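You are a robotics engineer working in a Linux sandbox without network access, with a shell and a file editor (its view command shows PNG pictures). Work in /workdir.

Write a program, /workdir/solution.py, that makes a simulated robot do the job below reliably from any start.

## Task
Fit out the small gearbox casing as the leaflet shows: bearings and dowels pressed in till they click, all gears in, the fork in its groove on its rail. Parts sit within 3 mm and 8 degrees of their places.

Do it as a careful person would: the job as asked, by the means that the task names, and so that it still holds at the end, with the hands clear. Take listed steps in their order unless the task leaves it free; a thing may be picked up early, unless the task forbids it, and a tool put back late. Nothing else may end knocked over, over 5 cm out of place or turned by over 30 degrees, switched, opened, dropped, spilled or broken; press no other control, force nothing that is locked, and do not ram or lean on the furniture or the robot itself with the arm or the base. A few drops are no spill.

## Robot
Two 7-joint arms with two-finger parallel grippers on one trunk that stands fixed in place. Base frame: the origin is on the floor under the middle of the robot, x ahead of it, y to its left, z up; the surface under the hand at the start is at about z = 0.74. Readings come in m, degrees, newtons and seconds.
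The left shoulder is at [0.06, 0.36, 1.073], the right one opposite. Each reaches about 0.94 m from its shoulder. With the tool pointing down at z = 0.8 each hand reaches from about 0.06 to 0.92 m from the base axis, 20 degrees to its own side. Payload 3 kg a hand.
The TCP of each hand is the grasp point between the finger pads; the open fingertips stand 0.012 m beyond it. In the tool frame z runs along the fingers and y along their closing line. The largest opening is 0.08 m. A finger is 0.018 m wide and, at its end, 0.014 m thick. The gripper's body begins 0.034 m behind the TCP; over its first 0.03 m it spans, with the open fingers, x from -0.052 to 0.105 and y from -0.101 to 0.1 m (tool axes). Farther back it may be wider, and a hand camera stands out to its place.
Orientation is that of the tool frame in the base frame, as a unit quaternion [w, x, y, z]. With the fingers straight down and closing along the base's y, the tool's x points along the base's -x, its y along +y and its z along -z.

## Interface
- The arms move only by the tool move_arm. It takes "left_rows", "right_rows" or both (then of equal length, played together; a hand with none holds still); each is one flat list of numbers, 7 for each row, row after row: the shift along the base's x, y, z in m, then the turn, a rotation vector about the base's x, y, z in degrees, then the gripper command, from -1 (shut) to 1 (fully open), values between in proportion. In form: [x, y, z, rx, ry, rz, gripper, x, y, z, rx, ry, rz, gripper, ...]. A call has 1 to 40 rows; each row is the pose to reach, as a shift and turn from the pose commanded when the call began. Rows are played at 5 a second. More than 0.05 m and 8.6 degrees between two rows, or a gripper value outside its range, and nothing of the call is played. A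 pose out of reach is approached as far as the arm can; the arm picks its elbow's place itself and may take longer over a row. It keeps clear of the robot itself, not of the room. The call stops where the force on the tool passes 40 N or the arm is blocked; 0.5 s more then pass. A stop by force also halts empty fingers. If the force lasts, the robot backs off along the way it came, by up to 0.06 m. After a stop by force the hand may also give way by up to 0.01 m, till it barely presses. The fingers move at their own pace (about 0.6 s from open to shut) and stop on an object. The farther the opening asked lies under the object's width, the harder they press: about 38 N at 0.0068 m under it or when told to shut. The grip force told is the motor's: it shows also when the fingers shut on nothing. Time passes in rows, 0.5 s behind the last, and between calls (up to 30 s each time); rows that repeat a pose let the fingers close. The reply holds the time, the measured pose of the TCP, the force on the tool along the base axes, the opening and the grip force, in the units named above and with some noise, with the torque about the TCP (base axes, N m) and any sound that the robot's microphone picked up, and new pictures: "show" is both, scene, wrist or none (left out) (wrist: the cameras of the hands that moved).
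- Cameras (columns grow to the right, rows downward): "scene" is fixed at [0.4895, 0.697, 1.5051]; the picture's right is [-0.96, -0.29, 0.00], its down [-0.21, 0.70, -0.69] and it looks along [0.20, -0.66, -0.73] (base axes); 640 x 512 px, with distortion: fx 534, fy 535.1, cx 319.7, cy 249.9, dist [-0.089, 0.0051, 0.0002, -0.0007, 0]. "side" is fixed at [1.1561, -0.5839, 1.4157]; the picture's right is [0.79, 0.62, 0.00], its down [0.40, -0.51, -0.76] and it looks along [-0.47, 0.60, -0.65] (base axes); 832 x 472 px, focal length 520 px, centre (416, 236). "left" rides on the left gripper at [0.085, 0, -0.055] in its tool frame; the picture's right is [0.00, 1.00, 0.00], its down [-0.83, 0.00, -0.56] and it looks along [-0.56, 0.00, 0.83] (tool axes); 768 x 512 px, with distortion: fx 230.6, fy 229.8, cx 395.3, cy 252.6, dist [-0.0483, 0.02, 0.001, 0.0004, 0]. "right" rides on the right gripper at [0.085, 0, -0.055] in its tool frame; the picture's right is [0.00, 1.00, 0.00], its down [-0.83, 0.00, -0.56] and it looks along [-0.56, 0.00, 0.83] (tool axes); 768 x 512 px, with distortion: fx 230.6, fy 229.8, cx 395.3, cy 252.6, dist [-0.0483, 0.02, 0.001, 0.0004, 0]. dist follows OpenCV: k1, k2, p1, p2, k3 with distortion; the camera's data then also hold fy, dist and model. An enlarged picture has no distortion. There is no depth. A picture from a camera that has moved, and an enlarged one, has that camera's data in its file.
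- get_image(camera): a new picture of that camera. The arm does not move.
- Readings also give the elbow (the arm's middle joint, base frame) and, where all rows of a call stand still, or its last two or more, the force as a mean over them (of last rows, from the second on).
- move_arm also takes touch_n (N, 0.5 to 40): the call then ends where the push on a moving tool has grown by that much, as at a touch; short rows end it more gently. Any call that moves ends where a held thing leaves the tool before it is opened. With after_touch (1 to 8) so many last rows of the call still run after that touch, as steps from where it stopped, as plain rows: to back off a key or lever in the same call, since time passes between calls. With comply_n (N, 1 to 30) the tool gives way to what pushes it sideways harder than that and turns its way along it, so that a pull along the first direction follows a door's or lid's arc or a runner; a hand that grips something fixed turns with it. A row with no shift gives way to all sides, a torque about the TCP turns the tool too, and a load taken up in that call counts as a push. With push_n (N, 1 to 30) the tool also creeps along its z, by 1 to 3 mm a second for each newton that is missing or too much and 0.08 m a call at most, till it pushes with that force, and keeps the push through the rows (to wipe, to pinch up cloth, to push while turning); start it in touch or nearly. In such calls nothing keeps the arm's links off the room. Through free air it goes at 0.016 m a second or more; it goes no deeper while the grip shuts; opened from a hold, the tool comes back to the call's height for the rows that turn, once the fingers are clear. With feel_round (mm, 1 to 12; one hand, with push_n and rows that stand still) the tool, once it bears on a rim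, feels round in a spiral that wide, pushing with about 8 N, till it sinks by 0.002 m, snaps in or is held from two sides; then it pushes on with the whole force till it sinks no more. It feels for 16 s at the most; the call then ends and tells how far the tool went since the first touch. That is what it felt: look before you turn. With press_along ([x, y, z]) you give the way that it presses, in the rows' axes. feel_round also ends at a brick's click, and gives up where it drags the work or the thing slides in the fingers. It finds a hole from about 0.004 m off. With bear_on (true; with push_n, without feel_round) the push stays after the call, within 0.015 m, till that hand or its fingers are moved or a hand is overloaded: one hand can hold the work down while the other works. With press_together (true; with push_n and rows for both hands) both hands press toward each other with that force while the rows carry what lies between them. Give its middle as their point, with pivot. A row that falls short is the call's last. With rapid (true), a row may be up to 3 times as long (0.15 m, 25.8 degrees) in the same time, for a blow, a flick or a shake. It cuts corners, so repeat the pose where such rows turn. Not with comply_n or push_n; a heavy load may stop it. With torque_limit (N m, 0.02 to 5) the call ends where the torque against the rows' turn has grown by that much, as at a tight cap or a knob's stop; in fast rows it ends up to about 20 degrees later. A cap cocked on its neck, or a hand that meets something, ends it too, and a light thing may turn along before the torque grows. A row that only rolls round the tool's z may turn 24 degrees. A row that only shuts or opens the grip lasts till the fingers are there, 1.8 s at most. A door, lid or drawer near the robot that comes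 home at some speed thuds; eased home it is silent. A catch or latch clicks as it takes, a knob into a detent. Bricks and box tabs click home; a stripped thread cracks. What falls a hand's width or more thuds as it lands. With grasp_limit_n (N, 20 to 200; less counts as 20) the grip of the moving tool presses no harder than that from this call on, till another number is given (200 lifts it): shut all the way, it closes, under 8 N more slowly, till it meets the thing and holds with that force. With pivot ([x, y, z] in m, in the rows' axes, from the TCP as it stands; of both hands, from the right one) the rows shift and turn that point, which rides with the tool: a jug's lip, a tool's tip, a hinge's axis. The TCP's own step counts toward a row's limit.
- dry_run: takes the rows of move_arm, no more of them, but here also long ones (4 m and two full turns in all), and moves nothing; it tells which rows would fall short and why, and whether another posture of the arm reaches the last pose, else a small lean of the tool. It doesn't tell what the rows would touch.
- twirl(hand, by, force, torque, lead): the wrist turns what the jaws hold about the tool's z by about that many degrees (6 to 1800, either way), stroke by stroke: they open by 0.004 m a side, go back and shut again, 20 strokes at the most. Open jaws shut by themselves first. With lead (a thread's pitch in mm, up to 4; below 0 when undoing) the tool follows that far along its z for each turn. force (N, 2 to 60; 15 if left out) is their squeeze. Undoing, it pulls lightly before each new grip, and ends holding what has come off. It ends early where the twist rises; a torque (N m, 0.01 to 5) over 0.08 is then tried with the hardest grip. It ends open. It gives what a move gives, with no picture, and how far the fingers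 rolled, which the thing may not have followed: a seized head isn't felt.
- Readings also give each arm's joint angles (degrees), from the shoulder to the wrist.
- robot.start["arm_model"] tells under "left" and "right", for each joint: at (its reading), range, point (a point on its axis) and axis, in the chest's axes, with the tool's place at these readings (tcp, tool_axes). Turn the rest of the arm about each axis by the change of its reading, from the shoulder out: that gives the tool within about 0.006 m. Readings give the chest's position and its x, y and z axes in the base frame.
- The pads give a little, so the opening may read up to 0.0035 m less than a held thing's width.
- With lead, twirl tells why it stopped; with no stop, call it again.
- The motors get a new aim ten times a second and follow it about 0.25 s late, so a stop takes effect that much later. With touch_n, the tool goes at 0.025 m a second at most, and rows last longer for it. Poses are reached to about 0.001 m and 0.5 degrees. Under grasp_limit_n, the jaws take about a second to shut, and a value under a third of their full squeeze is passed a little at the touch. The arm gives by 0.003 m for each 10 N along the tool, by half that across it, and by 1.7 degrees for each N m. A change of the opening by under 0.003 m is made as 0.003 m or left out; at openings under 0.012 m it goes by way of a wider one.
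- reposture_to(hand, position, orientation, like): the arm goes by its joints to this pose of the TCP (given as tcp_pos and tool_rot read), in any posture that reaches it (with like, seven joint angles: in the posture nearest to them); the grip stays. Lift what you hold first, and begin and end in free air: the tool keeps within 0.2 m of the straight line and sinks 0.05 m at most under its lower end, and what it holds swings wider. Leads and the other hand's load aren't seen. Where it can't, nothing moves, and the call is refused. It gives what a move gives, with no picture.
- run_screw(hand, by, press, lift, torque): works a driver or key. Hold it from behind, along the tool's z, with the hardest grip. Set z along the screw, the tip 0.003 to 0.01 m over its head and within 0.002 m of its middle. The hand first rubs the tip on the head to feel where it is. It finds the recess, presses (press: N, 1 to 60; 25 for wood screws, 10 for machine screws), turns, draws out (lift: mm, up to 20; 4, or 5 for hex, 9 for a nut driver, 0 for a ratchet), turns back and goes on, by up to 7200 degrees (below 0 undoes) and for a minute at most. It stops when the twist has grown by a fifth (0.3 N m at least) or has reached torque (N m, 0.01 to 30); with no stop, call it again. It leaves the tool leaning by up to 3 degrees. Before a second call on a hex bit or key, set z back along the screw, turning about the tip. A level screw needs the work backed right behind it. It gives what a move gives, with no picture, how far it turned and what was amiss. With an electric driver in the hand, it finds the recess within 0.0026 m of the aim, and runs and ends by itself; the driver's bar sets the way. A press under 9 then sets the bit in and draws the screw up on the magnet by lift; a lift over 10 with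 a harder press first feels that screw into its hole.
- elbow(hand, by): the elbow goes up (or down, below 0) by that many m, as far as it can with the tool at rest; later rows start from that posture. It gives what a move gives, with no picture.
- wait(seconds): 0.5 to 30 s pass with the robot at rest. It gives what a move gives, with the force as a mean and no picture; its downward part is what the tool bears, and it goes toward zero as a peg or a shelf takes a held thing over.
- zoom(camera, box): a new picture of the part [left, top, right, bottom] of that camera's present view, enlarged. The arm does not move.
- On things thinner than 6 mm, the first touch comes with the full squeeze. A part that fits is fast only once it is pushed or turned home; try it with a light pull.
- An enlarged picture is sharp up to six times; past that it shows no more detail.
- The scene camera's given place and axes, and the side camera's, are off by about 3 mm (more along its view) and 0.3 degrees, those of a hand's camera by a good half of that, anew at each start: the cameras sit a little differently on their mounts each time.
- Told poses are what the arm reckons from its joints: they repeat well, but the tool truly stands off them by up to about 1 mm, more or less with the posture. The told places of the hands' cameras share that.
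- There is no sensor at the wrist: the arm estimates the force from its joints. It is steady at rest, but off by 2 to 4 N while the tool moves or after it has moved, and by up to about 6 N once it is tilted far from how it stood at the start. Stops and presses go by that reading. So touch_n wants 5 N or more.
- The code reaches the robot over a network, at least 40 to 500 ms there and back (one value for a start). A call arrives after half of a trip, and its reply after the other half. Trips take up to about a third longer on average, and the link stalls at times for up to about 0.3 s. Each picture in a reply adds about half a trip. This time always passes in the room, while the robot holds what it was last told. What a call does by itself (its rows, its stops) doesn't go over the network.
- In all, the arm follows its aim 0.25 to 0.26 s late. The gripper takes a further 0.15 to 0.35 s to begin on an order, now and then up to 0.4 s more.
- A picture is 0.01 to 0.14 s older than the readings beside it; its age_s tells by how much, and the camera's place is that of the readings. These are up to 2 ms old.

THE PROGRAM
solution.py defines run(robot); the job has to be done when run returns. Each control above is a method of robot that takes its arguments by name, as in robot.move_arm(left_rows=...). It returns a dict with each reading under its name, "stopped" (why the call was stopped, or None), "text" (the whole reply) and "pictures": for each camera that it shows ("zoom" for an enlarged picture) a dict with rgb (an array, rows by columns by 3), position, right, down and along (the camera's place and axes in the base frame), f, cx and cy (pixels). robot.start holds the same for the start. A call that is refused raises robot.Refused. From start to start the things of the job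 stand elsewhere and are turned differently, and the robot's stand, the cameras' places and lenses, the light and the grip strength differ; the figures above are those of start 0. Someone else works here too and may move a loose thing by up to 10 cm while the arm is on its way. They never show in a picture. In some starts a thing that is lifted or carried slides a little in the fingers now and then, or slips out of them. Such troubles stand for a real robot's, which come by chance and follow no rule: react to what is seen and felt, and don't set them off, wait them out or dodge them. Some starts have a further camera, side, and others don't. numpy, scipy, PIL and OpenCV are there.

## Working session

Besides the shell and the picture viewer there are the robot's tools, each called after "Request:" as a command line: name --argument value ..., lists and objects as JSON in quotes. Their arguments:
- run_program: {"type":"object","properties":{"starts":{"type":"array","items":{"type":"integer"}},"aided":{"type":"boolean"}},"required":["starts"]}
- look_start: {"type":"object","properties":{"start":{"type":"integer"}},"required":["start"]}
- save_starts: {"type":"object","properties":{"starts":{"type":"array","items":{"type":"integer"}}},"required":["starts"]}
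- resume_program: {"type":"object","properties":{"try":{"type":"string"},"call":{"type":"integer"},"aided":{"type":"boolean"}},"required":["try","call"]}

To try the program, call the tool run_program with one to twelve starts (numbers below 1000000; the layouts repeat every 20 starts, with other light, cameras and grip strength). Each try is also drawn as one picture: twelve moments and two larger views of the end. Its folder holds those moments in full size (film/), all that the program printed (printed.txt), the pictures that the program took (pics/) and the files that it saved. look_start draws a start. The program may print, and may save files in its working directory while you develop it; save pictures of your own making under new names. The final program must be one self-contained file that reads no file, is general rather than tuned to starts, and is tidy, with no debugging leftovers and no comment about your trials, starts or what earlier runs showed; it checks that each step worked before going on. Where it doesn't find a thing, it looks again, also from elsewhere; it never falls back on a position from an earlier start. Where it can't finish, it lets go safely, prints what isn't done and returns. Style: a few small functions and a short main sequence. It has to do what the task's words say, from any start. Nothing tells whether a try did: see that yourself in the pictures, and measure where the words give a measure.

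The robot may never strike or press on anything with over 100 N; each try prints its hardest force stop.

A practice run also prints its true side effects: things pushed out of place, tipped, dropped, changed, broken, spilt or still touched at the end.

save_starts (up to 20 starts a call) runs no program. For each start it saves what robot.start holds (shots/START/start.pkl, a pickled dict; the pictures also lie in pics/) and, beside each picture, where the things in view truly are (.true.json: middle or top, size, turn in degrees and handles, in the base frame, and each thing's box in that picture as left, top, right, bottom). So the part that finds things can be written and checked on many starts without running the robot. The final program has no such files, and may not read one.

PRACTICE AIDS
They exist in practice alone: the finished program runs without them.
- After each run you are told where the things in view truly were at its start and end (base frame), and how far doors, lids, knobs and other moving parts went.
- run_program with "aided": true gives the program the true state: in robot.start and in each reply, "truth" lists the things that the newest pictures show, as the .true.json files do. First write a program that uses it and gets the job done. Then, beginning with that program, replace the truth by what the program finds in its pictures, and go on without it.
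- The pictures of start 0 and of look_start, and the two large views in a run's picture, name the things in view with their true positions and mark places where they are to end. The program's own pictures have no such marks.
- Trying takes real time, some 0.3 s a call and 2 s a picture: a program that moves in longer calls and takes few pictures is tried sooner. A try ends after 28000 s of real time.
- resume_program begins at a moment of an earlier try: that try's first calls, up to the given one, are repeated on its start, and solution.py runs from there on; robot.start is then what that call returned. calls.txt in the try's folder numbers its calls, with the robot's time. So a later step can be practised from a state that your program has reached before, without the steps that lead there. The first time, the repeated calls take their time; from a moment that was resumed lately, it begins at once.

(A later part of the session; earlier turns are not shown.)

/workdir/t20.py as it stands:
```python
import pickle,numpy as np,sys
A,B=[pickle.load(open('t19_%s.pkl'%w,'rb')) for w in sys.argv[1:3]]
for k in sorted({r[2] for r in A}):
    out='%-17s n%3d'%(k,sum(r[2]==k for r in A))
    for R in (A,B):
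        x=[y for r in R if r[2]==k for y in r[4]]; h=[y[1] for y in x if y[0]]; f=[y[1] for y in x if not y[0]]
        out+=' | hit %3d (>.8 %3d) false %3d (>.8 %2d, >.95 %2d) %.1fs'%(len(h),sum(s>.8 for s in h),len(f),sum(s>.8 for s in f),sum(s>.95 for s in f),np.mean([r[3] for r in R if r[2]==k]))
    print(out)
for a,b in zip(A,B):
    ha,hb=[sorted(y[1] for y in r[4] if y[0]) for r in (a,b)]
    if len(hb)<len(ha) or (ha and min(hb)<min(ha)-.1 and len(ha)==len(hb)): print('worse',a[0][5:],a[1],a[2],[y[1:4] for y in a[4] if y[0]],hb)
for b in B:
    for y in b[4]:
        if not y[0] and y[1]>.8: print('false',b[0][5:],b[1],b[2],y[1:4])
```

Request:
run_program --starts '[187,285,207,203,200,202,208,210,212,213,218,219]' --aided true

```text
start 187: the program ran to its end; ended at 1587 s after 734 calls; force stops 0; side effects: none; picture: runs/031_start187/film.png
truly, at the start (base frame, m): ring magnet middle [0.56, -0.198, 0.757], turned 141.0 degrees; final drive wheel middle [0.585, 0.155, 0.789], turned -90.0 degrees; two-gear layshaft middle [0.69, 0.075, 0.791], turned -90.0 degrees; reverse gear middle [0.733, -0.287, 0.758], turned 78.0 degrees; grooved drive shaft middle [0.64, 0.233, 0.79], turned 141.0 degrees; bronze selector fork middle [0.682, -0.379, 0.763], turned 35.0 degrees; selector rail middle [0.58, 0.065, 0.797], turned -90.0 degrees; red-sealed bearing middle [0.549, -0.099, 0.758], turned 76.0 degrees; small sealed bearing middle [0.55, -0.29, 0.757], turned -90.0 degrees; small sealed bearing middle [0.661, -0.277, 0.757], turned -35.0 degrees; locating dowel middle [0.63, -0.346, 0.757], turned -177.0 degrees; locating dowel middle [0.638, -0.447, 0.745], turned -118.0 degrees; casing parts board middle [0.64,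 -0.1, 0.756], turned -90.0 degrees; small gearbox casing middle [0.673, -0.099, 0.785], turned -90.0 degrees
truly, at the end (base frame, m): ring magnet middle [0.632, -0.117, 0.773], turned 141.0 degrees; final drive wheel middle [0.675, -0.043, 0.797], turned -91.0 degrees; two-gear layshaft middle [0.675, -0.094, 0.799], turned -90.0 degrees; reverse gear middle [0.709, -0.14, 0.807], turned 3.0 degrees; grooved drive shaft middle [0.675, -0.14, 0.812], turned 72.0 degrees; bronze selector fork middle [0.675, -0.162, 0.826], turned -90.0 degrees; selector rail middle [0.675, -0.182, 0.817], turned -135.0 degrees; red-sealed bearing middle [0.675, -0.042, 0.774], turned 150.0 degrees; small sealed bearing middle [0.675, -0.094, 0.775], turned -30.0 degrees; small sealed bearing middle [0.675, -0.14, 0.775], turned -20.0 degrees; locating dowel middle [0.636, -0.211, 0.757], turned -124.0 degrees; locating dowel middle [0.62, -0.198, 0.797], turned 139.0 degrees
drive shaft: the hand was stopped on its way
near dowel: the near dowel does not sit in its seat
near dowel: the dowel is no longer where it was seen
near dowel: the dowel is no longer where it was seen
near dowel: no dowel was found
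near dowel: no dowel was found
near dowel: the dowel is no longer where it was seen
near dowel: the fingers missed the dowel
All parts are fitted.
WRONG far dowel 223.3 178
fitted 12 clock 1585.3 cpu 328 calls 726

start 285: the program ran to its end; ended at 675 s after 366 calls; force stops 2, the hardest at 40 N; side effects: none; picture: runs/031_start285/film.png
truly, at the start (base frame, m): ring magnet middle [0.515, -0.036, 0.757], turned -73.0 degrees; final drive wheel middle [0.535, 0.305, 0.789], turned -90.0 degrees; two-gear layshaft middle [0.7, 0.226, 0.79], turned 28.0 degrees; reverse gear middle [0.505, 0.032, 0.758], turned -23.0 degrees; grooved drive shaft middle [0.552, 0.399, 0.79], turned 93.0 degrees; bronze selector fork middle [0.605, -0.286, 0.754], turned -146.0 degrees; selector rail middle [0.53, 0.215, 0.797], turned -90.0 degrees; red-sealed bearing middle [0.493, 0.12, 0.758], turned 55.0 degrees; small sealed bearing middle [0.488, -0.141, 0.757], turned -113.0 degrees; small sealed bearing middle [0.588, -0.15, 0.757], turned -13.0 degrees; locating dowel middle [0.547, -0.187, 0.757], turned 90.0 degrees; locating dowel middle [0.609, -0.227, 0.757], turned -14.0 degrees; casing parts board middle [0.59, 0.05, 0.756], turned -90.0 degrees; small gearbox casing middle [0.623, 0.051, 0.785], turned -90.0 degrees; gearbox leaflet middle [0.936, 0.054, 0.873], turned -78.0 degrees
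truly, at the end (base frame, m): ring magnet middle [0.582, 0.033, 0.773], turned -72.0 degrees; final drive wheel middle [0.625, 0.107, 0.797], turned -90.0 degrees; two-gear layshaft middle [0.625, 0.055, 0.799], turned -41.0 degrees; reverse gear middle [0.659, 0.009, 0.807], turned -98.0 degrees; grooved drive shaft middle [0.625, 0.009, 0.812], turned 93.0 degrees; bronze selector fork middle [0.625, -0.012, 0.826], turned -91.0 degrees; selector rail middle [0.625, -0.033, 0.817], turned -135.0 degrees; red-sealed bearing middle [0.625, 0.107, 0.774], turned -49.0 degrees; small sealed bearing middle [0.625, 0.055, 0.775], turned -173.0 degrees; small sealed bearing middle [0.625, 0.009, 0.775], turned -58.0 degrees; locating dowel middle [0.57, -0.049, 0.797], turned -79.0 degrees; locating dowel middle [0.687, 0.141, 0.797], turned 158.0 degrees
All parts are fitted.
fitted 12 clock 673.8 cpu 119 calls 361

start 207: the program ran to its end; ended at 684 s after 355 calls; force stops 0; side effects: none; picture: runs/031_start207/film.png
truly, at the start (base frame, m): ring magnet middle [0.56, -0.198, 0.757], turned 141.0 degrees; final drive wheel middle [0.585, 0.155, 0.789], turned -90.0 degrees; two-gear layshaft middle [0.69, 0.075, 0.791], turned -90.0 degrees; reverse gear middle [0.733, -0.287, 0.758], turned 78.0 degrees; grooved drive shaft middle [0.64, 0.233, 0.79], turned 141.0 degrees; bronze selector fork middle [0.682, -0.379, 0.763], turned 35.0 degrees; selector rail middle [0.58, 0.065, 0.797], turned -90.0 degrees; red-sealed bearing middle [0.549, -0.099, 0.758], turned 76.0 degrees; small sealed bearing middle [0.55, -0.29, 0.757], turned -90.0 degrees; small sealed bearing middle [0.661, -0.277, 0.757], turned -35.0 degrees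; locating dowel middle [0.63, -0.346, 0.757], turned -177.0 degrees; locating dowel middle [0.638, -0.447, 0.745], turned -118.0 degrees; casing parts board middle [0.64, -0.1, 0.756], turned -90.0 degrees; small gearbox casing middle [0.673, -0.099, 0.785], turned -90.0 degrees
truly, at the end (base frame, m): ring magnet middle [0.632, -0.117, 0.773], turned 141.0 degrees; final drive wheel middle [0.675, -0.043, 0.797], turned -90.0 degrees; two-gear layshaft middle [0.675, -0.095, 0.799], turned -90.0 degrees; reverse gear middle [0.709, -0.14, 0.807], turned -178.0 degrees; grooved drive shaft middle [0.675, -0.141, 0.812], turned 140.0 degrees; bronze selector fork middle [0.675, -0.163, 0.826], turned -90.0 degrees; selector rail middle [0.675, -0.183, 0.817], turned -135.0 degrees; red-sealed bearing middle [0.675, -0.043, 0.774], turned 150.0 degrees; small sealed bearing middle [0.675, -0.095, 0.775], turned -30.0 degrees; small sealed bearing middle [0.675, -0.141, 0.775], turned -20.0 degrees; locating dowel middle [0.62, -0.199, 0.797], turned 20.0 degrees; locating dowel middle [0.738, -0.008, 0.797], turned 12.0 degrees
All parts are fitted.
fitted 12 clock 682.5 cpu 92 calls 350

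start 203: the program ran to its end; ended at 710 s after 387 calls; force stops 0; side effects: none; picture: runs/031_start203/film.png
truly, at the start (base frame, m): ring magnet middle [0.566, 0.124, 0.757], turned -66.0 degrees; final drive wheel middle [0.585, 0.305, 0.789], turned -90.0 degrees; two-gear layshaft middle [0.69, 0.225, 0.791], turned -90.0 degrees; reverse gear middle [0.722, -0.138, 0.758], turned 2.0 degrees; grooved drive shaft middle [0.645, 0.404, 0.79], turned 117.0 degrees; bronze selector fork middle [0.741, -0.243, 0.762], turned 170.0 degrees; selector rail middle [0.58, 0.215, 0.797], turned -90.0 degrees; red-sealed bearing middle [0.552, 0.023, 0.758], turned 176.0 degrees; small sealed bearing middle [0.549, -0.08, 0.757], turned -138.0 degrees; small sealed bearing middle [0.657, -0.119, 0.757], turned -52.0 degrees; locating dowel middle [0.627, -0.354, 0.745], turned 128.0 degrees; locating dowel middle [0.568, -0.298, 0.745], turned -69.0 degrees; casing parts board middle [0.64, 0.05, 0.756], turned -90.0 degrees; small gearbox casing middle [0.673, 0.051, 0.785], turned -90.0 degrees; gearbox leaflet middle [0.9, -0.02, 0.873], turned -90.0 degrees
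truly, at the end (base frame, m): ring magnet middle [0.633, 0.033, 0.773], turned -81.0 degrees; final drive wheel middle [0.675, 0.108, 0.797], turned -89.0 degrees; two-gear layshaft middle [0.675, 0.055, 0.799], turned -85.0 degrees; reverse gear middle [0.71, 0.009, 0.807], turned 150.0 degrees; grooved drive shaft middle [0.675, 0.009, 0.812], turned 117.0 degrees; bronze selector fork middle [0.675, -0.012, 0.826], turned -90.0 degrees; selector rail middle [0.675, -0.033, 0.817], turned 73.0 degrees; red-sealed bearing middle [0.675, 0.107, 0.774], turned 70.0 degrees; small sealed bearing middle [0.675, 0.055, 0.775], turned 164.0 degrees; small sealed bearing middle [0.675, 0.009, 0.775], turned -36.0 degrees; locating dowel middle [0.738, 0.141, 0.797], turned -72.0 degrees; locating dowel middle [0.62, -0.049, 0.797], turned -168.0 degrees
reverse gear: the reverse gear is no longer where it was seen
selector rail: the hand was stopped on its way
All parts are fitted.
fitted 12 clock 709.1 cpu 109 calls 382

start 200: the program ran to its end; ended at 3616 s after 1490 calls; force stops 0; side effects: none; picture: runs/031_start200/film.png
truly, at the start (base frame, m): ring magnet middle [0.613, -0.002, 0.757], turned -132.0 degrees; final drive wheel middle [0.685, 0.373, 0.772], turned 78.0 degrees; two-gear layshaft middle [0.74, 0.175, 0.791], turned -90.0 degrees; reverse gear middle [0.775, -0.17, 0.758], turned -90.0 degrees; grooved drive shaft middle [0.75, 0.265, 0.804], turned -90.0 degrees; bronze selector fork middle [0.717, -0.356, 0.751], turned 147.0 degrees; selector rail middle [0.63, 0.165, 0.797], turned -90.0 degrees; red-sealed bearing middle [0.599, -0.138, 0.758], turned -170.0 degrees; small sealed bearing middle [0.597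, -0.081, 0.757], turned 162.0 degrees; small sealed bearing middle [0.655, -0.19, 0.757], turned -90.0 degrees; locating dowel middle [0.777, -0.377, 0.745], turned -57.0 degrees; locating dowel middle [0.63, -0.348, 0.745], turned -17.0 degrees; casing parts board middle [0.69, 0.0, 0.756], turned -90.0 degrees; small gearbox casing middle [0.723, 0.001, 0.785], turned -90.0 degrees
truly, at the end (base frame, m): ring magnet middle [0.682, -0.017, 0.773], turned -132.0 degrees; final drive wheel middle [0.725, 0.057, 0.797], turned 63.0 degrees; two-gear layshaft middle [0.725, 0.005, 0.799], turned -90.0 degrees; reverse gear middle [0.76, -0.041, 0.807], turned 21.0 degrees; grooved drive shaft middle [0.725, -0.041, 0.812], turned -90.0 degrees; bronze selector fork middle [0.75, -0.228, 0.768], turned 66.0 degrees; selector rail middle [0.63, 0.165, 0.797], turned -90.0 degrees; red-sealed bearing middle [0.725, 0.057, 0.774], turned 130.0 degrees; small sealed bearing middle [0.725, 0.005, 0.775], turned 101.0 degrees; small sealed bearing middle [0.725, -0.041, 0.775], turned -46.0 degrees; locating dowel middle [0.777, -0.377, 0.745], turned -57.0 degrees; locating dowel middle [0.63, -0.348, 0.745], turned -17.0 degrees
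ring magnet: the ring magnet is no longer where it was seen
selector fork: the hand was stopped on its way
selector fork: no selector fork was found
selector fork: no selector fork was found
selector fork: no selector fork was found
selector fork: no selector fork was found
selector fork: no selector fork was found
selector fork: no selector fork was found
selector fork: no selector fork was found
selector fork: no selector fork was found
selector fork: no selector fork was found
selector fork: no selector fork was found
selector fork: no selector fork was found
selector fork: no selector fork was found
selector fork: no selector fork was found
Not done: selector fork, selector rail, far dowel, near dowel
WRONG selector fork 176.8 90
WRONG selector rail 267.0 0
WRONG far dowel 469.5 90
WRONG near dowel 257.9 90
fitted 8 clock 3615.2 cpu 948 calls 1468

start 202: the program ran to its end; ended at 614 s after 376 calls; force stops 0; side effects: none; picture: runs/031_start202/film.png
truly, at the start (base frame, m): ring magnet middle [0.6, -0.232, 0.757], turned 139.0 degrees; final drive wheel middle [0.565, 0.303, 0.775], turned -90.0 degrees; two-gear layshaft middle [0.699, 0.131, 0.789], turned 120.0 degrees; reverse gear middle [0.651, -0.228, 0.758], turned -153.0 degrees; grooved drive shaft middle [0.663, 0.284, 0.79], turned 118.0 degrees; bronze selector fork middle [0.626, -0.387, 0.754], turned -92.0 degrees; selector rail middle [0.53, 0.115, 0.797], turned -90.0 degrees; red-sealed bearing middle [0.501, -0.05, 0.758], turned -1.0 degrees; small sealed bearing middle [0.489, -0.26, 0.757], turned -176.0 degrees; small sealed bearing middle [0.481, 0.063, 0.757], turned -51.0 degrees; locating dowel middle [0.537, -0.42, 0.745], turned -107.0 degrees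; locating dowel middle [0.673, -0.337, 0.757], turned 20.0 degrees; casing parts board middle [0.59, -0.05, 0.756], turned -90.0 degrees; small gearbox casing middle [0.623, -0.049, 0.785], turned -90.0 degrees
truly, at the end (base frame, m): ring magnet middle [0.582, -0.067, 0.773], turned 123.0 degrees; final drive wheel middle [0.625, 0.007, 0.797], turned -89.0 degrees; two-gear layshaft middle [0.625, -0.044, 0.799], turned 120.0 degrees; reverse gear middle [0.659, -0.09, 0.807], turned -32.0 degrees; grooved drive shaft middle [0.625, -0.091, 0.812], turned 118.0 degrees; bronze selector fork middle [0.625, -0.113, 0.826], turned -90.0 degrees; selector rail middle [0.625, -0.133, 0.817], turned -45.0 degrees; red-sealed bearing middle [0.625, 0.007, 0.774], turned -106.0 degrees; small sealed bearing middle [0.625, -0.091, 0.775], turned -176.0 degrees; small sealed bearing middle [0.625, -0.045, 0.775], turned -21.0 degrees; locating dowel middle [0.687, 0.041, 0.797], turned 13.0 degrees; locating dowel middle [0.569, -0.148, 0.797], turned 87.0 degrees
near dowel: the hand was stopped on its way
All parts are fitted.
fitted 12 clock 613.6 cpu 95 calls 370

start 208: the program ran to its end; ended at 1324 s after 568 calls; force stops 1, the hardest at 40 N; side effects: none; picture: runs/031_start208/film.png
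truly, at the start (base frame, m): ring magnet middle [0.488, -0.177, 0.757], turned 125.0 degrees; final drive wheel middle [0.476, 0.266, 0.787], turned -91.0 degrees; two-gear layshaft middle [0.698, 0.179, 0.791], turned 179.0 degrees; reverse gear middle [0.675, -0.17, 0.758], turned -90.0 degrees; grooved drive shaft middle [0.65, 0.265, 0.804], turned -90.0 degrees; bronze selector fork middle [0.653, -0.348, 0.751], turned -3.0 degrees; selector rail middle [0.53, 0.165, 0.797], turned -90.0 degrees; red-sealed bearing middle [0.61, -0.17, 0.758], turned -90.0 degrees; small sealed bearing middle [0.495, 0.06, 0.757], turned -65.0 degrees; small sealed bearing middle [0.555, -0.19, 0.757], turned -90.0 degrees; locating dowel middle [0.558, -0.229, 0.757], turned -36.0 degrees; locating dowel middle [0.596, -0.285, 0.757], turned 151.0 degrees; casing parts board middle [0.59, 0.0, 0.756], turned -90.0 degrees; small gearbox casing middle [0.623, 0.001, 0.785], turned -90.0 degrees; gearbox leaflet middle [0.911, -0.131, 0.873], turned -103.0 degrees
truly, at the end (base frame, m): ring magnet middle [0.583, -0.017, 0.773], turned 125.0 degrees; final drive wheel middle [0.626, 0.057, 0.797], turned 139.0 degrees; two-gear layshaft middle [0.626, 0.005, 0.799], turned 117.0 degrees; reverse gear middle [0.66, -0.041, 0.807], turned 15.0 degrees; grooved drive shaft middle [0.626, -0.041, 0.812], turned -132.0 degrees; bronze selector fork middle [0.626, -0.063, 0.826], turned -90.0 degrees; selector rail middle [0.626, -0.083, 0.817], turned -85.0 degrees; red-sealed bearing middle [0.626, 0.057, 0.774], turned -61.0 degrees; small sealed bearing middle [0.626, 0.005, 0.775], turned -160.0 degrees; small sealed bearing middle [0.626, -0.041, 0.775], turned -91.0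 degrees; locating dowel middle [0.688, 0.091, 0.797], turned 118.0 degrees; locating dowel middle [0.57, -0.099, 0.797], turned 63.0 degrees
red bearing: the red bearing is no longer where it was seen
middle bearing: the hand was stopped on its way
final drive wheel: the hand was stopped on its way
final drive wheel: the hand was stopped on its way
final drive wheel: the final drive wheel is no longer where it was seen
final drive wheel: the final drive wheel is no longer where it was seen
final drive wheel: the final drive wheel is no longer where it was seen
final drive wheel: the final drive wheel is no longer where it was seen
final drive wheel: there is no room to take the final drive wheel
drive shaft: the hand was stopped on its way
far dowel: the hand was stopped on its way
near dowel: the hand was stopped on its way
near dowel: there is no room to take the dowel
All parts are fitted.
fitted 12 clock 1322.0 cpu 389 calls 558

start 210: the program ran to its end; ended at 745 s after 412 calls; force stops 0; side effects: none; picture: runs/031_start210/film.png
truly, at the start (base frame, m): ring magnet middle [0.446, -0.134, 0.757], turned 95.0 degrees; final drive wheel middle [0.502, 0.249, 0.772], turned -45.0 degrees; two-gear layshaft middle [0.59, 0.075, 0.791], turned -90.0 degrees; reverse gear middle [0.451, -0.202, 0.758], turned -36.0 degrees; grooved drive shaft middle [0.6, 0.165, 0.804], turned -90.0 degrees; bronze selector fork middle [0.601, -0.459, 0.751], turned 78.0 degrees; selector rail middle [0.48, 0.065, 0.797], turned -90.0 degrees; red-sealed bearing middle [0.573, -0.291, 0.758], turned -163.0 degrees; small sealed bearing middle [0.45, -0.29, 0.757], turned -90.0 degrees; small sealed bearing middle [0.501, -0.264, 0.757],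 turned 101.0 degrees; locating dowel middle [0.455, -0.463, 0.745], turned -177.0 degrees; locating dowel middle [0.544, -0.396, 0.757], turned -10.0 degrees; casing parts board middle [0.54, -0.1, 0.756], turned -90.0 degrees; small gearbox casing middle [0.573, -0.099, 0.785], turned -90.0 degrees; blue work shorts middle [0.961, 0.275, 0.773], its own corners (two of the hem, then the upper outer ends) [[0.908, 0.284, 0.741], [0.913, 0.166, 0.741], [1.022, 0.152, 0.743], [1.049, 0.302, 0.743]], the middle of its top edge [0.977, 0.197, 0.741], 18% lying open; gearbox leaflet middle [0.875, -0.228, 0.873], turned -105.0 degrees
truly, at the end (base frame, m): ring magnet middle [0.533, -0.117, 0.773], turned 96.0 degrees; final drive wheel middle [0.576, -0.042, 0.797], turned -46.0 degrees; two-gear layshaft middle [0.575, -0.095, 0.799], turned -90.0 degrees; reverse gear middle [0.609, -0.141, 0.807], turned -111.0 degrees; grooved drive shaft middle [0.575, -0.141, 0.812], turned -90.0 degrees; bronze selector fork middle [0.575, -0.163, 0.826], turned -91.0 degrees; selector rail middle [0.575, -0.183, 0.817], turned -135.0 degrees; red-sealed bearing middle [0.575, -0.043, 0.774], turned -58.0 degrees; small sealed bearing middle [0.575, -0.095, 0.775], turned -150.0 degrees; small sealed bearing middle [0.575, -0.141, 0.775], turned 56.0 degrees; locating dowel middle [0.52, -0.199, 0.797], turned 13.0 degrees; locating dowel middle [0.637, -0.009, 0.797], turned 39.0 degrees
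All parts are fitted.
fitted 12 clock 743.7 cpu 123 calls 405

start 212: the program ran to its end; ended at 668 s after 362 calls; force stops 0; side effects: none; picture: runs/031_start212/film.png
truly, at the start (base frame, m): ring magnet middle [0.511, 0.148, 0.757], turned 43.0 degrees; final drive wheel middle [0.565, 0.42, 0.789], turned 93.0 degrees; two-gear layshaft middle [0.64, 0.275, 0.791], turned -90.0 degrees; reverse gear middle [0.694, -0.079, 0.758], turned -157.0 degrees; grooved drive shaft middle [0.471, 0.35, 0.802], turned 81.0 degrees; bronze selector fork middle [0.68, -0.154, 0.765], turned -90.0 degrees; selector rail middle [0.53, 0.265, 0.797], turned -90.0 degrees; red-sealed bearing middle [0.628, -0.08, 0.758], turned 15.0 degrees; small sealed bearing middle [0.5, -0.09, 0.757], turned -90.0 degrees; small sealed bearing middle [0.555, -0.09, 0.757], turned -90.0 degrees; locating dowel middle [0.662, -0.284, 0.745], turned 177.0 degrees; locating dowel middle [0.632, -0.184, 0.757], turned -43.0 degrees; casing parts board middle [0.59, 0.1, 0.756], turned -90.0 degrees; small gearbox casing middle [0.623, 0.101, 0.785], turned -90.0 degrees
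truly, at the end (base frame, m): ring magnet middle [0.582, 0.084, 0.773], turned 43.0 degrees; final drive wheel middle [0.625, 0.157, 0.797], turned 50.0 degrees; two-gear layshaft middle [0.625, 0.105, 0.799], turned -90.0 degrees; reverse gear middle [0.659, 0.059, 0.807], turned -52.0 degrees; grooved drive shaft middle [0.625, 0.059, 0.812], turned 81.0 degrees; bronze selector fork middle [0.625, 0.037, 0.826], turned -90.0 degrees; selector rail middle [0.625, 0.017, 0.817], turned -135.0 degrees; red-sealed bearing middle [0.625, 0.157, 0.774], turned 59.0 degrees; small sealed bearing middle [0.625, 0.105, 0.775], turned -30.0 degrees; small sealed bearing middle [0.625, 0.059, 0.775], turned -45.0 degrees; locating dowel middle [0.688, 0.191, 0.797], turned -156.0 degrees; locating dowel middle [0.57, 0.001, 0.797], turned 53.0 degrees
All parts are fitted.
fitted 12 clock 667.1 cpu 99 calls 355

start 213: the program ran to its end; ended at 523 s after 323 calls; force stops 0; side effects: none; picture: runs/031_start213/film.png
truly, at the start (base frame, m): ring magnet middle [0.552, -0.054, 0.757], turned -93.0 degrees; final drive wheel middle [0.585, 0.255, 0.789], turned -90.0 degrees; two-gear layshaft middle [0.539, 0.061, 0.789], turned 60.0 degrees; reverse gear middle [0.548, -0.122, 0.758], turned 143.0 degrees; grooved drive shaft middle [0.59, 0.344, 0.79], turned 136.0 degrees; bronze selector fork middle [0.721, -0.336, 0.754], turned -14.0 degrees; selector rail middle [0.58, 0.165, 0.797], turned -90.0 degrees; red-sealed bearing middle [0.734, -0.191, 0.758], turned -11.0 degrees; small sealed bearing middle [0.55, -0.19, 0.757], turned -90.0 degrees; small sealed bearing middle [0.605, -0.19, 0.757], turned -90.0 degrees; locating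 dowel middle [0.549, -0.316, 0.757], turned -8.0 degrees; locating dowel middle [0.593, -0.348, 0.745], turned -27.0 degrees; casing parts board middle [0.64, 0.0, 0.756], turned -90.0 degrees; small gearbox casing middle [0.673, 0.001, 0.785], turned -90.0 degrees
truly, at the end (base frame, m): ring magnet middle [0.632, -0.017, 0.773], turned -63.0 degrees; final drive wheel middle [0.675, 0.057, 0.797], turned -90.0 degrees; two-gear layshaft middle [0.675, 0.006, 0.799], turned 59.0 degrees; reverse gear middle [0.71, -0.041, 0.807], turned -112.0 degrees; grooved drive shaft middle [0.676, -0.04, 0.812], turned 135.0 degrees; bronze selector fork middle [0.675, -0.062, 0.826], turned -90.0 degrees; selector rail middle [0.676, -0.082, 0.817], turned -45.0 degrees; red-sealed bearing middle [0.675, 0.057, 0.774], turned 61.0 degrees; small sealed bearing middle [0.675, 0.005, 0.775], turned -29.0 degrees; small sealed bearing middle [0.675, -0.041, 0.775], turned -135.0 degrees; locating dowel middle [0.738, 0.091, 0.797], turned 157.0 degrees; locating dowel middle [0.62, -0.099, 0.797], turned -168.0 degrees
All parts are fitted.
fitted 12 clock 522.5 cpu 92 calls 318

start 218: the program ran to its end; ended at 551 s after 345 calls; force stops 1, the hardest at 40 N; side effects: none; picture: runs/031_start218/film.png
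truly, at the start (base frame, m): ring magnet middle [0.54, -0.053, 0.757], turned 84.0 degrees; final drive wheel middle [0.707, 0.426, 0.772], turned -9.0 degrees; two-gear layshaft middle [0.69, 0.245, 0.791], turned -90.0 degrees; reverse gear middle [0.535, 0.105, 0.758], turned -155.0 degrees; grooved drive shaft middle [0.7, 0.335, 0.804], turned -90.0 degrees; bronze selector fork middle [0.635, -0.299, 0.751], turned 4.0 degrees; selector rail middle [0.58, 0.235, 0.797], turned -90.0 degrees; red-sealed bearing middle [0.706, -0.108, 0.758], turned -146.0 degrees; small sealed bearing middle [0.55, -0.12, 0.757], turned -90.0 degrees; small sealed bearing middle [0.605, -0.12, 0.757], turned -90.0 degrees; locating dowel middle [0.688, -0.161, 0.757], turned 128.0 degrees; locating dowel middle [0.738, -0.278, 0.745], turned 95.0 degrees; casing parts board middle [0.64, 0.07, 0.756], turned -90.0 degrees; small gearbox casing middle [0.673, 0.071, 0.785], turned -90.0 degrees
truly, at the end (base frame, m): ring magnet middle [0.632, 0.053, 0.773], turned 84.0 degrees; final drive wheel middle [0.675, 0.128, 0.797], turned -11.0 degrees; two-gear layshaft middle [0.675, 0.076, 0.799], turned -90.0 degrees; reverse gear middle [0.709, 0.03, 0.807], turned 131.0 degrees; grooved drive shaft middle [0.675, 0.03, 0.812], turned -91.0 degrees; bronze selector fork middle [0.675, 0.007, 0.826], turned -90.0 degrees; selector rail middle [0.675, -0.012, 0.817], turned -45.0 degrees; red-sealed bearing middle [0.675, 0.127, 0.774], turned -116.0 degrees; small sealed bearing middle [0.675, 0.075, 0.775], turned -150.0 degrees; small sealed bearing middle [0.675, 0.029, 0.775], turned -135.0 degrees; locating dowel middle [0.619, -0.028, 0.797], turned 38.0 degrees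; locating dowel middle [0.737, 0.161, 0.797], turned 38.0 degrees
All parts are fitted.
fitted 12 clock 550.4 cpu 76 calls 339

start 219: the program ran to its end; ended at 665 s after 383 calls; force stops 1, the hardest at 40 N; side effects: none; picture: runs/031_start219/film.png
truly, at the start (base frame, m): ring magnet middle [0.412, -0.097, 0.757], turned 46.0 degrees; final drive wheel middle [0.379, 0.263, 0.787], turned 59.0 degrees; two-gear layshaft middle [0.54, 0.125, 0.791], turned -90.0 degrees; reverse gear middle [0.575, -0.22, 0.758], turned -90.0 degrees; grooved drive shaft middle [0.496, 0.285, 0.79], turned -58.0 degrees; bronze selector fork middle [0.456, -0.403, 0.751], turned 35.0 degrees; selector rail middle [0.43, 0.115, 0.797], turned -90.0 degrees; red-sealed bearing middle [0.507, -0.235, 0.758], turned -19.0 degrees; small sealed bearing middle [0.393, -0.192, 0.757], turned -17.0 degrees; small sealed bearing middle [0.443, -0.248, 0.757], turned 52.0 degrees; locating dowel middle [0.602, -0.309, 0.757], turned 63.0 degrees; locating dowel middle [0.51, -0.33, 0.757], turned -111.0 degrees; casing parts board middle [0.49, -0.05, 0.756], turned -90.0 degrees; small gearbox casing middle [0.523, -0.049, 0.785], turned -90.0 degrees; gearbox leaflet middle [0.828, -0.108, 0.873], turned -100.0 degrees
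truly, at the end (base frame, m): ring magnet middle [0.482, -0.067, 0.773], turned 46.0 degrees; final drive wheel middle [0.525, 0.007, 0.797], turned 59.0 degrees; two-gear layshaft middle [0.525, -0.045, 0.799], turned -90.0 degrees; reverse gear middle [0.56, -0.091, 0.807], turned 15.0 degrees; grooved drive shaft middle [0.525, -0.091, 0.812], turned -58.0 degrees; bronze selector fork middle [0.526, -0.113, 0.826], turned -89.0 degrees; selector rail middle [0.526, -0.133, 0.817], turned -135.0 degrees; red-sealed bearing middle [0.525, 0.007, 0.774], turned 40.0 degrees; small sealed bearing middle [0.525, -0.045, 0.775], turned -17.0 degrees; small sealed bearing middle [0.525, -0.091, 0.775], turned 7.0 degrees; locating dowel middle [0.587, 0.041, 0.797], turned -143.0 degrees; locating dowel middle [0.47, -0.149, 0.797], turned 12.0 degrees
All parts are fitted.
fitted 12 clock 663.9 cpu 115 calls 377
```

```bash
cd /workdir; python t20.py old new; grep -h "leaflet" runs/031_*/log.txt | grep -v pic | paste - - | cut -c1-150
```

```text
dowel             n168 | hit 219 (>.8 194) false 113 (>.8 17, >.95  7) 1.8s | hit 219 (>.8 193) false  49 (>.8  9, >.95  7) 1.7s
drive shaft       n 16 | hit   3 (>.8   3) false   9 (>.8  1, >.95  0) 14.0s | hit   3 (>.8   3) false   8 (>.8  1, >.95  0) 13.4s
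final drive wheel n  2 | hit   2 (>.8   2) false   0 (>.8  0, >.95  0) 8.1s | hit   2 (>.8   2) false   0 (>.8  0, >.95  0) 4.1s
layshaft          n 85 | hit  58 (>.8  36) false 184 (>.8 51, >.95  8) 27.7s | hit  66 (>.8  57) false 254 (>.8 119, >.95 24) 26.3s
red bearing       n 11 | hit  11 (>.8  11) false   0 (>.8  0, >.95  0) 6.3s | hit  11 (>.8  11) false   0 (>.8  0, >.95  0) 6.4s
reverse gear      n  7 | hit   6 (>.8   6) false   1 (>.8  0, >.95  0) 9.9s | hit   6 (>.8   6) false   1 (>.8  0, >.95  0) 8.8s
ring magnet       n  4 | hit   4 (>.8   4) false   0 (>.8  0, >.95  0) 4.4s | hit   4 (>.8   4) false   0 (>.8  0, >.95  0) 4.3s
selector fork     n 24 | hit  24 (>.8  24) false   0 (>.8  0, >.95  0) 2.0s | hit  24 (>.8  24) false   0 (>.8  0, >.95  0) 1.8s
selector rail     n 14 | hit   0 (>.8   0) false  50 (>.8 23, >.95  9) 10.4s | hit   0 (>.8   0) false  11 (>.8  0, >.95  0) 8.0s
small bearing     n 36 | hit  36 (>.8  36) false  17 (>.8  0, >.95  0) 9.1s | hit  36 (>.8  36) false  17 (>.8  0, >.95  0) 8.4s
worse 026_start122 d087_seen dowel [(1.15, [9.0, -290.0, 17.0], 89), (1.0, [-55.0, -104.0, 65.0], 17)] [0.88, 1.15]
worse 026_start123 d085_seen dowel [(1.07, [-54.0, -103.0, 65.0], 17)] [0.93]
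worse 027_start140 d089_seen dowel [(1.0, [-54.0, -105.0, 65.0], 17)] [0.89]
worse 027_start145 d049_seen layshaft [(0.74, [146.0, 164.0, 23.0], 140)] []
worse 028_start173 d046_seen layshaft [(0.99, [-119.0, 108.0, 39.0], 60)] []
worse 029_start168 d090_seen dowel [(1.22, [-28.0, -290.0, 16.0], 89), (0.97, [-55.0, -103.0, 64.0], 18)] [0.86, 1.22]
false 024_start105 d046_seen layshaft (1.13, [-1.0, -44.0, 45.0], 135)
false 024_start105 d046_seen layshaft (0.93, [-28.0, -58.0, 52.0], 114)
false 024_start105 d046_seen layshaft (0.89, [-46.0, 11.0, 45.0], 135)
false 024_start105 d046_seen layshaft (0.83, [-13.0, 90.0, 82.0], 76)
false 024_start105 d046_seen layshaft (0.81, [-40.0, -29.0, 49.0], 73)
false 024_start105 d046_seen layshaft (0.81, [11.0, -8.0, 48.0], 75)
false 024_start105 d046_seen layshaft (0.83, [-44.0, 96.0, 62.0], 33)
false 024_start105 d047_seen layshaft (1.06, [-117.0, 89.0, 41.0], 87)
false 024_start105 d047_seen layshaft (0.92, [-94.0, 127.0, 40.0], 92)
false 024_start105 d047_seen layshaft (0.91, [-1.0, -2.0, 57.0], 44)
false 024_start105 d049_seen layshaft (0.99, [-39.0, -71.0, 48.0], 94)
false 024_start105 d049_seen layshaft (1.01, [-45.0, 26.0, 50.0], 92)
false 024_start105 d049_seen layshaft (1.11, [-3.0, -45.0, 46.0], 132)
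false 024_start105 d049_seen layshaft (0.9, [-40.0, -29.0, 49.0], 75)
false 024_start105 d049_seen layshaft (0.87, [-9.0, -78.0, 53.0], 71)
false 024_start105 d049_seen layshaft (0.82, [3.0, -3.0, 46.0], 58)
false 024_start105 d050_seen layshaft (0.91, [-49.0, 7.0, 51.0], 73)
false 024_start105 d050_seen layshaft (0.88, [-30.0, -83.0, 49.0], 89)
false 024_start105 d050_seen layshaft (0.86, [-23.0, -47.0, 42.0], 137)
false 026_start122 d080_seen dowel (1.04, [-91.0, -375.0, 11.0], 43)
false 026_start131 d053_seen layshaft (0.99, [-36.0, -0.0, 46.0], 133)
false 026_start131 d053_seen layshaft (0.94, [-8.0, -52.0, 54.0], 45)
false 026_start131 d053_seen layshaft (0.81, [14.0, -14.0, 49.0], 118)
false 026_start131 d053_seen layshaft (0.81, [-54.0, -22.0, 45.0], 121)
false 026_start131 d056_seen layshaft (0.99, [-38.0, -51.0, 46.0], 131)
false 026_start131 d056_seen layshaft (0.95, [-43.0, -8.0, 43.0], 132)
false 026_start131 d065_seen layshaft (0.91, [-43.0, -26.0, 49.0], 113)
false 026_start131 d116_seen dowel (1.07, [-101.0, -211.0, 23.0], 41)
false 026_start131 d185_seen dowel (1.12, [-96.0, -211.0, 23.0], 35)
false 027_start145 d046_seen layshaft (0.89, [193.0, 117.0, 45.0], 18)
false 027_start145 d046_seen layshaft (0.81, [56.0, 46.0, 63.0], 33)
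false 027_start145 d047_seen layshaft (0.87, [197.0, 119.0, 46.0], 8)
false 027_start145 d049_seen layshaft (0.87, [327.0, 245.0, 28.0], 91)
false 027_start145 d049_seen layshaft (0.82, [324.0, 269.0, 28.0], 92)
false 027_start145 d052_seen layshaft (1.05, [1.0, -1.0, 45.0], 137)
false 027_start145 d052_seen layshaft (0.91, [-48.0, 4.0, 49.0], 73)
false 027_start145 d052_seen layshaft (0.89, [-9.0, -77.0, 51.0], 74)
false 027_start145 d052_seen layshaft (0.86, [-38.0, -71.0, 48.0], 92)
false 027_start145 d052_seen layshaft (0.86, [-53.0, -32.0, 49.0], 91)
false 027_start145 d053_seen layshaft (0.85, [79.0, 46.0, 39.0], 115)
false 027_start145 d053_seen layshaft (0.85, [53.0, 3.0, 48.0], 113)
false 027_start145 d053_seen layshaft (0.81, [74.0, 170.0, 37.0], 111)
false 027_start145 d053_seen layshaft (0.86, [-16.0, -51.0, 50.0], 91)
false 027_start145 d053_seen layshaft (0.87, [-13.0, -8.0, 55.0], 50)
false 027_start145 d053_seen layshaft (0.81, [-97.0, 21.0, 41.0], 61)
false 027_start145 d054_seen layshaft (0.91, [39.0, -27.0, 50.0], 115)
false 027_start145 d054_seen layshaft (0.89, [39.0, 11.0, 48.0], 113)
false 027_start145 d054_seen layshaft (0.86, [231.0, -87.0, 40.0], 35)
false 027_start145 d055_seen layshaft (0.96, [-11.0, -55.0, 45.0], 135)
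false 027_start145 d055_seen layshaft (0.93, [-40.0, -64.0, 49.0], 112)
false 027_start145 d055_seen layshaft (0.93, [-24.0, -13.0, 48.0], 93)
false 027_start145 d056_seen layshaft (0.97, [-19.0, -65.0, 50.0], 87)
false 027_start145 d056_seen layshaft (0.93, [2.0, -38.0, 50.0], 114)
false 027_start145 d056_seen layshaft (0.86, [-114.0, 50.0, 38.0], 58)
false 027_start145 d058_seen layshaft (0.97, [-1.0, -35.0, 44.0], 136)
false 027_start145 d058_seen layshaft (0.98, [-28.0, -57.0, 50.0], 117)
false 027_start145 d058_seen layshaft (0.92, [-45.0, 12.0, 45.0], 134)
false 027_start145 d059_seen layshaft (0.96, [-49.0, 30.0, 49.0], 114)
false 027_start145 d059_seen layshaft (0.91, [-99.0, 85.0, 42.0], 92)
false 027_start145 d061_seen layshaft (0.98, [-48.0, 3.0, 48.0], 75)
false 027_start145 d061_seen layshaft (0.92, [1.0, -28.0, 48.0], 90)
false 027_start145 d061_seen layshaft (0.93, [-37.0, -62.0, 50.0], 114)
false 027_start145 d061_seen layshaft (0.91, [-40.0, -28.0, 49.0], 75)
false 027_start145 d062_seen layshaft (0.92, [-29.0, -55.0, 48.0], 114)
false 027_start145 d062_seen layshaft (0.91, [-48.0, 7.0, 49.0], 73)
false 027_start149 d049_seen layshaft (1.11, [-4.0, -38.0, 45.0], 135)
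false 027_start149 d049_seen layshaft (1.01, [-23.0, -69.0, 49.0], 115)
false 027_start149 d051_seen layshaft (0.93, [9.0, -22.0, 51.0], 90)
false 027_start149 d051_seen layshaft (0.94, [-21.0, -57.0, 70.0], 88)
false 027_start149 d051_seen layshaft (0.94, [-52.0, -2.0, 65.0], 37)
false 027_start149 d052_seen layshaft (0.91, [-16.0, -65.0, 51.0], 113)
false 027_start149 d052_seen layshaft (0.82, [-25.0, 114.0, 60.0], 64)
false 027_start149 d054_seen layshaft (0.93, [-19.0, -31.0, 48.0], 132)
false 027_start149 d054_seen layshaft (0.92, [9.0, -18.0, 48.0], 89)
false 027_start149 d056_seen layshaft (1.09, [-6.0, -37.0, 46.0], 134)
false 027_start149 d056_seen layshaft (1.0, [-24.0, -69.0, 49.0], 116)
false 027_start149 d056_seen layshaft (0.81, [-44.0, 18.0, 66.0], 20)
false 027_start149 d057_seen layshaft (0.9, [-19.0, -70.0, 50.0], 114)
false 027_start149 d059_seen layshaft (0.9, [-17.0, -63.0, 52.0], 111)
false 027_start149 d082_seen drive shaft (0.81, [6.0, -97.0, 96.0], 1)
false 027_start154 d094_seen dowel (1.02, [-23.0, -160.0, 23.0], 44)
false 027_start154 d097_seen dowel (1.0, [-23.0, -160.0, 22.0], 44)
false 027_start155 d106_seen dowel (1.06, [-114.0, -198.0, 20.0], 54)
false 028_start163 d086_seen dowel (0.91, [-110.0, -355.0, 11.0], 40)
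false 028_start165 d049_seen layshaft (0.96, [-11.0, -44.0, 44.0], 133)
false 028_start165 d049_seen layshaft (0.93, [-49.0, 6.0, 50.0], 73)
false 028_start165 d049_seen layshaft (0.89, [-30.0, -82.0, 48.0], 90)
false 028_start165 d049_seen layshaft (0.89, [6.0, -12.0, 49.0], 113)
false 028_start173 d045_seen layshaft (0.92, [-25.0, -52.0, 45.0], 137)
false 028_start173 d045_seen layshaft (0.88, [-49.0, 1.0, 49.0], 76)
false 028_start173 d045_seen layshaft (0.81, [13.0, -55.0, 48.0], 86)
false 028_start173 d046_seen layshaft (0.92, [-39.0, 20.0, 48.0], 130)
false 028_start173 d046_seen layshaft (0.89, [-52.0, -26.0, 60.0], 33)
false 028_start173 d047_seen layshaft (0.91, [-8.0, -6.0, 46.0], 132)
false 028_start173 d047_seen layshaft (0.89, [-40.0, -65.0, 47.0], 91)
false 028_start173 d047_seen layshaft (0.86, [-24.0, -42.0, 45.0], 132)
false 029_start165 d048_seen layshaft (0.94, [43.0, 99.0, 82.0], 64)
false 029_start165 d053_seen layshaft (0.82, [186.0, 139.0, 31.0], 113)
false 029_start165 d053_seen layshaft (0.83, [199.0, 120.0, 45.0], 6)
false 029_start165 d058_seen layshaft (0.86, [199.0, 120.0, 45.0], 7)
false 029_start165 d062_seen layshaft (0.89, [25.0, -77.0, 73.0], 132)
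false 029_start165 d062_seen layshaft (0.82, [219.0, -99.0, 46.0], 11)
false 029_start165 d062_seen layshaft (0.81, [-4.0, -86.0, 63.0], 32)
false 029_start165 d063_seen layshaft (0.91, [50.0, -88.0, 75.0], 114)
false 029_start165 d063_seen layshaft (0.82, [-37.0, -72.0, 48.0], 73)
false 029_start165 d063_seen layshaft (0.82, [236.0, -107.0, 44.0], 18)
false 029_start185 d086_seen dowel (0.89, [-76.0, -244.0, 18.0], 54)
false 029_start205 d051_seen layshaft (0.91, [56.0, 41.0, 50.0], 91)
false 029_start205 d056_seen layshaft (0.92, [58.0, 30.0, 52.0], 89)
false 029_start205 d061_seen layshaft (0.93, [58.0, 29.0, 51.0], 89)
false 029_start225 d049_seen layshaft (0.99, [-27.0, -106.0, 98.0], 1)
false 030_start181 d080_seen dowel (0.96, [25.0, -344.0, 10.0], 43)
false 030_start265 d046_seen layshaft (1.08, [5.0, -53.0, 43.0], 137)
false 030_start265 d048_seen layshaft (0.95, [4.0, -75.0, 56.0], 47)
false 030_start285 d051_seen layshaft (0.89, [15.0, -68.0, 44.0], 141)
false 030_start285 d060_seen layshaft (0.89, [13.0, -37.0, 48.0], 120)
false 030_start285 d060_seen layshaft (0.84, [25.0, 13.0, 50.0], 73)
false 030_start285 d063_seen layshaft (0.82, [-42.0, -85.0, 49.0], 118)
false 030_start285 d102_seen layshaft (0.89, [13.0, -67.0, 45.0], 140)
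false 030_start285 d102_seen layshaft (0.81, [-48.0, -93.0, 46.0], 137)
false 030_start285 d108_seen layshaft (0.81, [191.0, 109.0, 43.0], 31)
false 030_start285 d114_seen layshaft (0.84, [13.0, -46.0, 56.0], 46)
false 030_start285 d145_seen layshaft (0.99, [-37.0, -4.0, 46.0], 135)
false 030_start285 d145_seen layshaft (0.98, [-29.0, -64.0, 64.0], 10)
false 030_start285 d145_seen layshaft (0.87, [38.0, 1.0, 50.0], 77)
false 030_start285 d145_seen layshaft (0.83, [25.0, -65.0, 50.0], 93)
false 030_start285 d146_seen layshaft (0.97, [-36.0, -37.0, 48.0], 89)
false 030_start285 d146_seen layshaft (0.9, [41.0, -47.0, 51.0], 113)
false 030_start285 d146_seen layshaft (0.85, [15.0, -46.0, 48.0], 74)
   18 leaflet (170.0 -72.0 0.00) -15.87 0.59	   18 leaflet est-true (-3.99 0.21 -0.39) 0.13
   24 leaflet (220.0 4.00 0.00) -18.19 0.52	   24 leaflet est-true (3.01 -3.52 1.20) -0.19
   17 leaflet (185.0 -28.0 0.00) -4.80 0.61	   17 leaflet est-true (-3.65 -0.37 -0.16) 0.20
   14 leaflet (127.5 -80.0 0.00) 0.25 0.39	   14 leaflet est-true (-0.42 -3.27 0.52) 0.25
   25 leaflet (125.0 -76.0 0.00) 0.25 0.52	   25 leaflet est-true (-2.94 0.71 0.52) 0.25
   25 leaflet (172.5 -72.0 0.00) -15.98 0.63	   25 leaflet est-true (-0.87 -0.88 -0.66) 0.02
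   14 leaflet (190.0 -116.0 0.00) -13.03 0.59	   14 leaflet est-true (-3.31 -2.42 -0.29) -0.03
   20 leaflet (202.5 -112.0 0.00) -12.79 0.48	   20 leaflet est-true (-5.1 -3.21 -0.24) 2.21
   17 leaflet (172.5 -80.0 0.00) -7.01 0.52	   17 leaflet est-true (-1.19 -3.65 0.04) 0.99
   18 leaflet (160.0 -144.0 0.00) -2.96 0.56	   18 leaflet est-true (-0.36 -0.64 0.18) -0.96
   12 leaflet (155.0 -84.0 0.00) -6.82 0.54	   12 leaflet est-true (-3.36 3.01 -0.16) 0.18
   12 leaflet (205.0 -48.0 0.00) -8.97 0.66	   12 leaflet est-true (-4.13 -2.47 0.10) 1.03
   13 leaflet (215.0 -24.0 0.00) 12.22 0.49	   13 leaflet est-true (-0.51 -1.42 -0.20) 0.22
```

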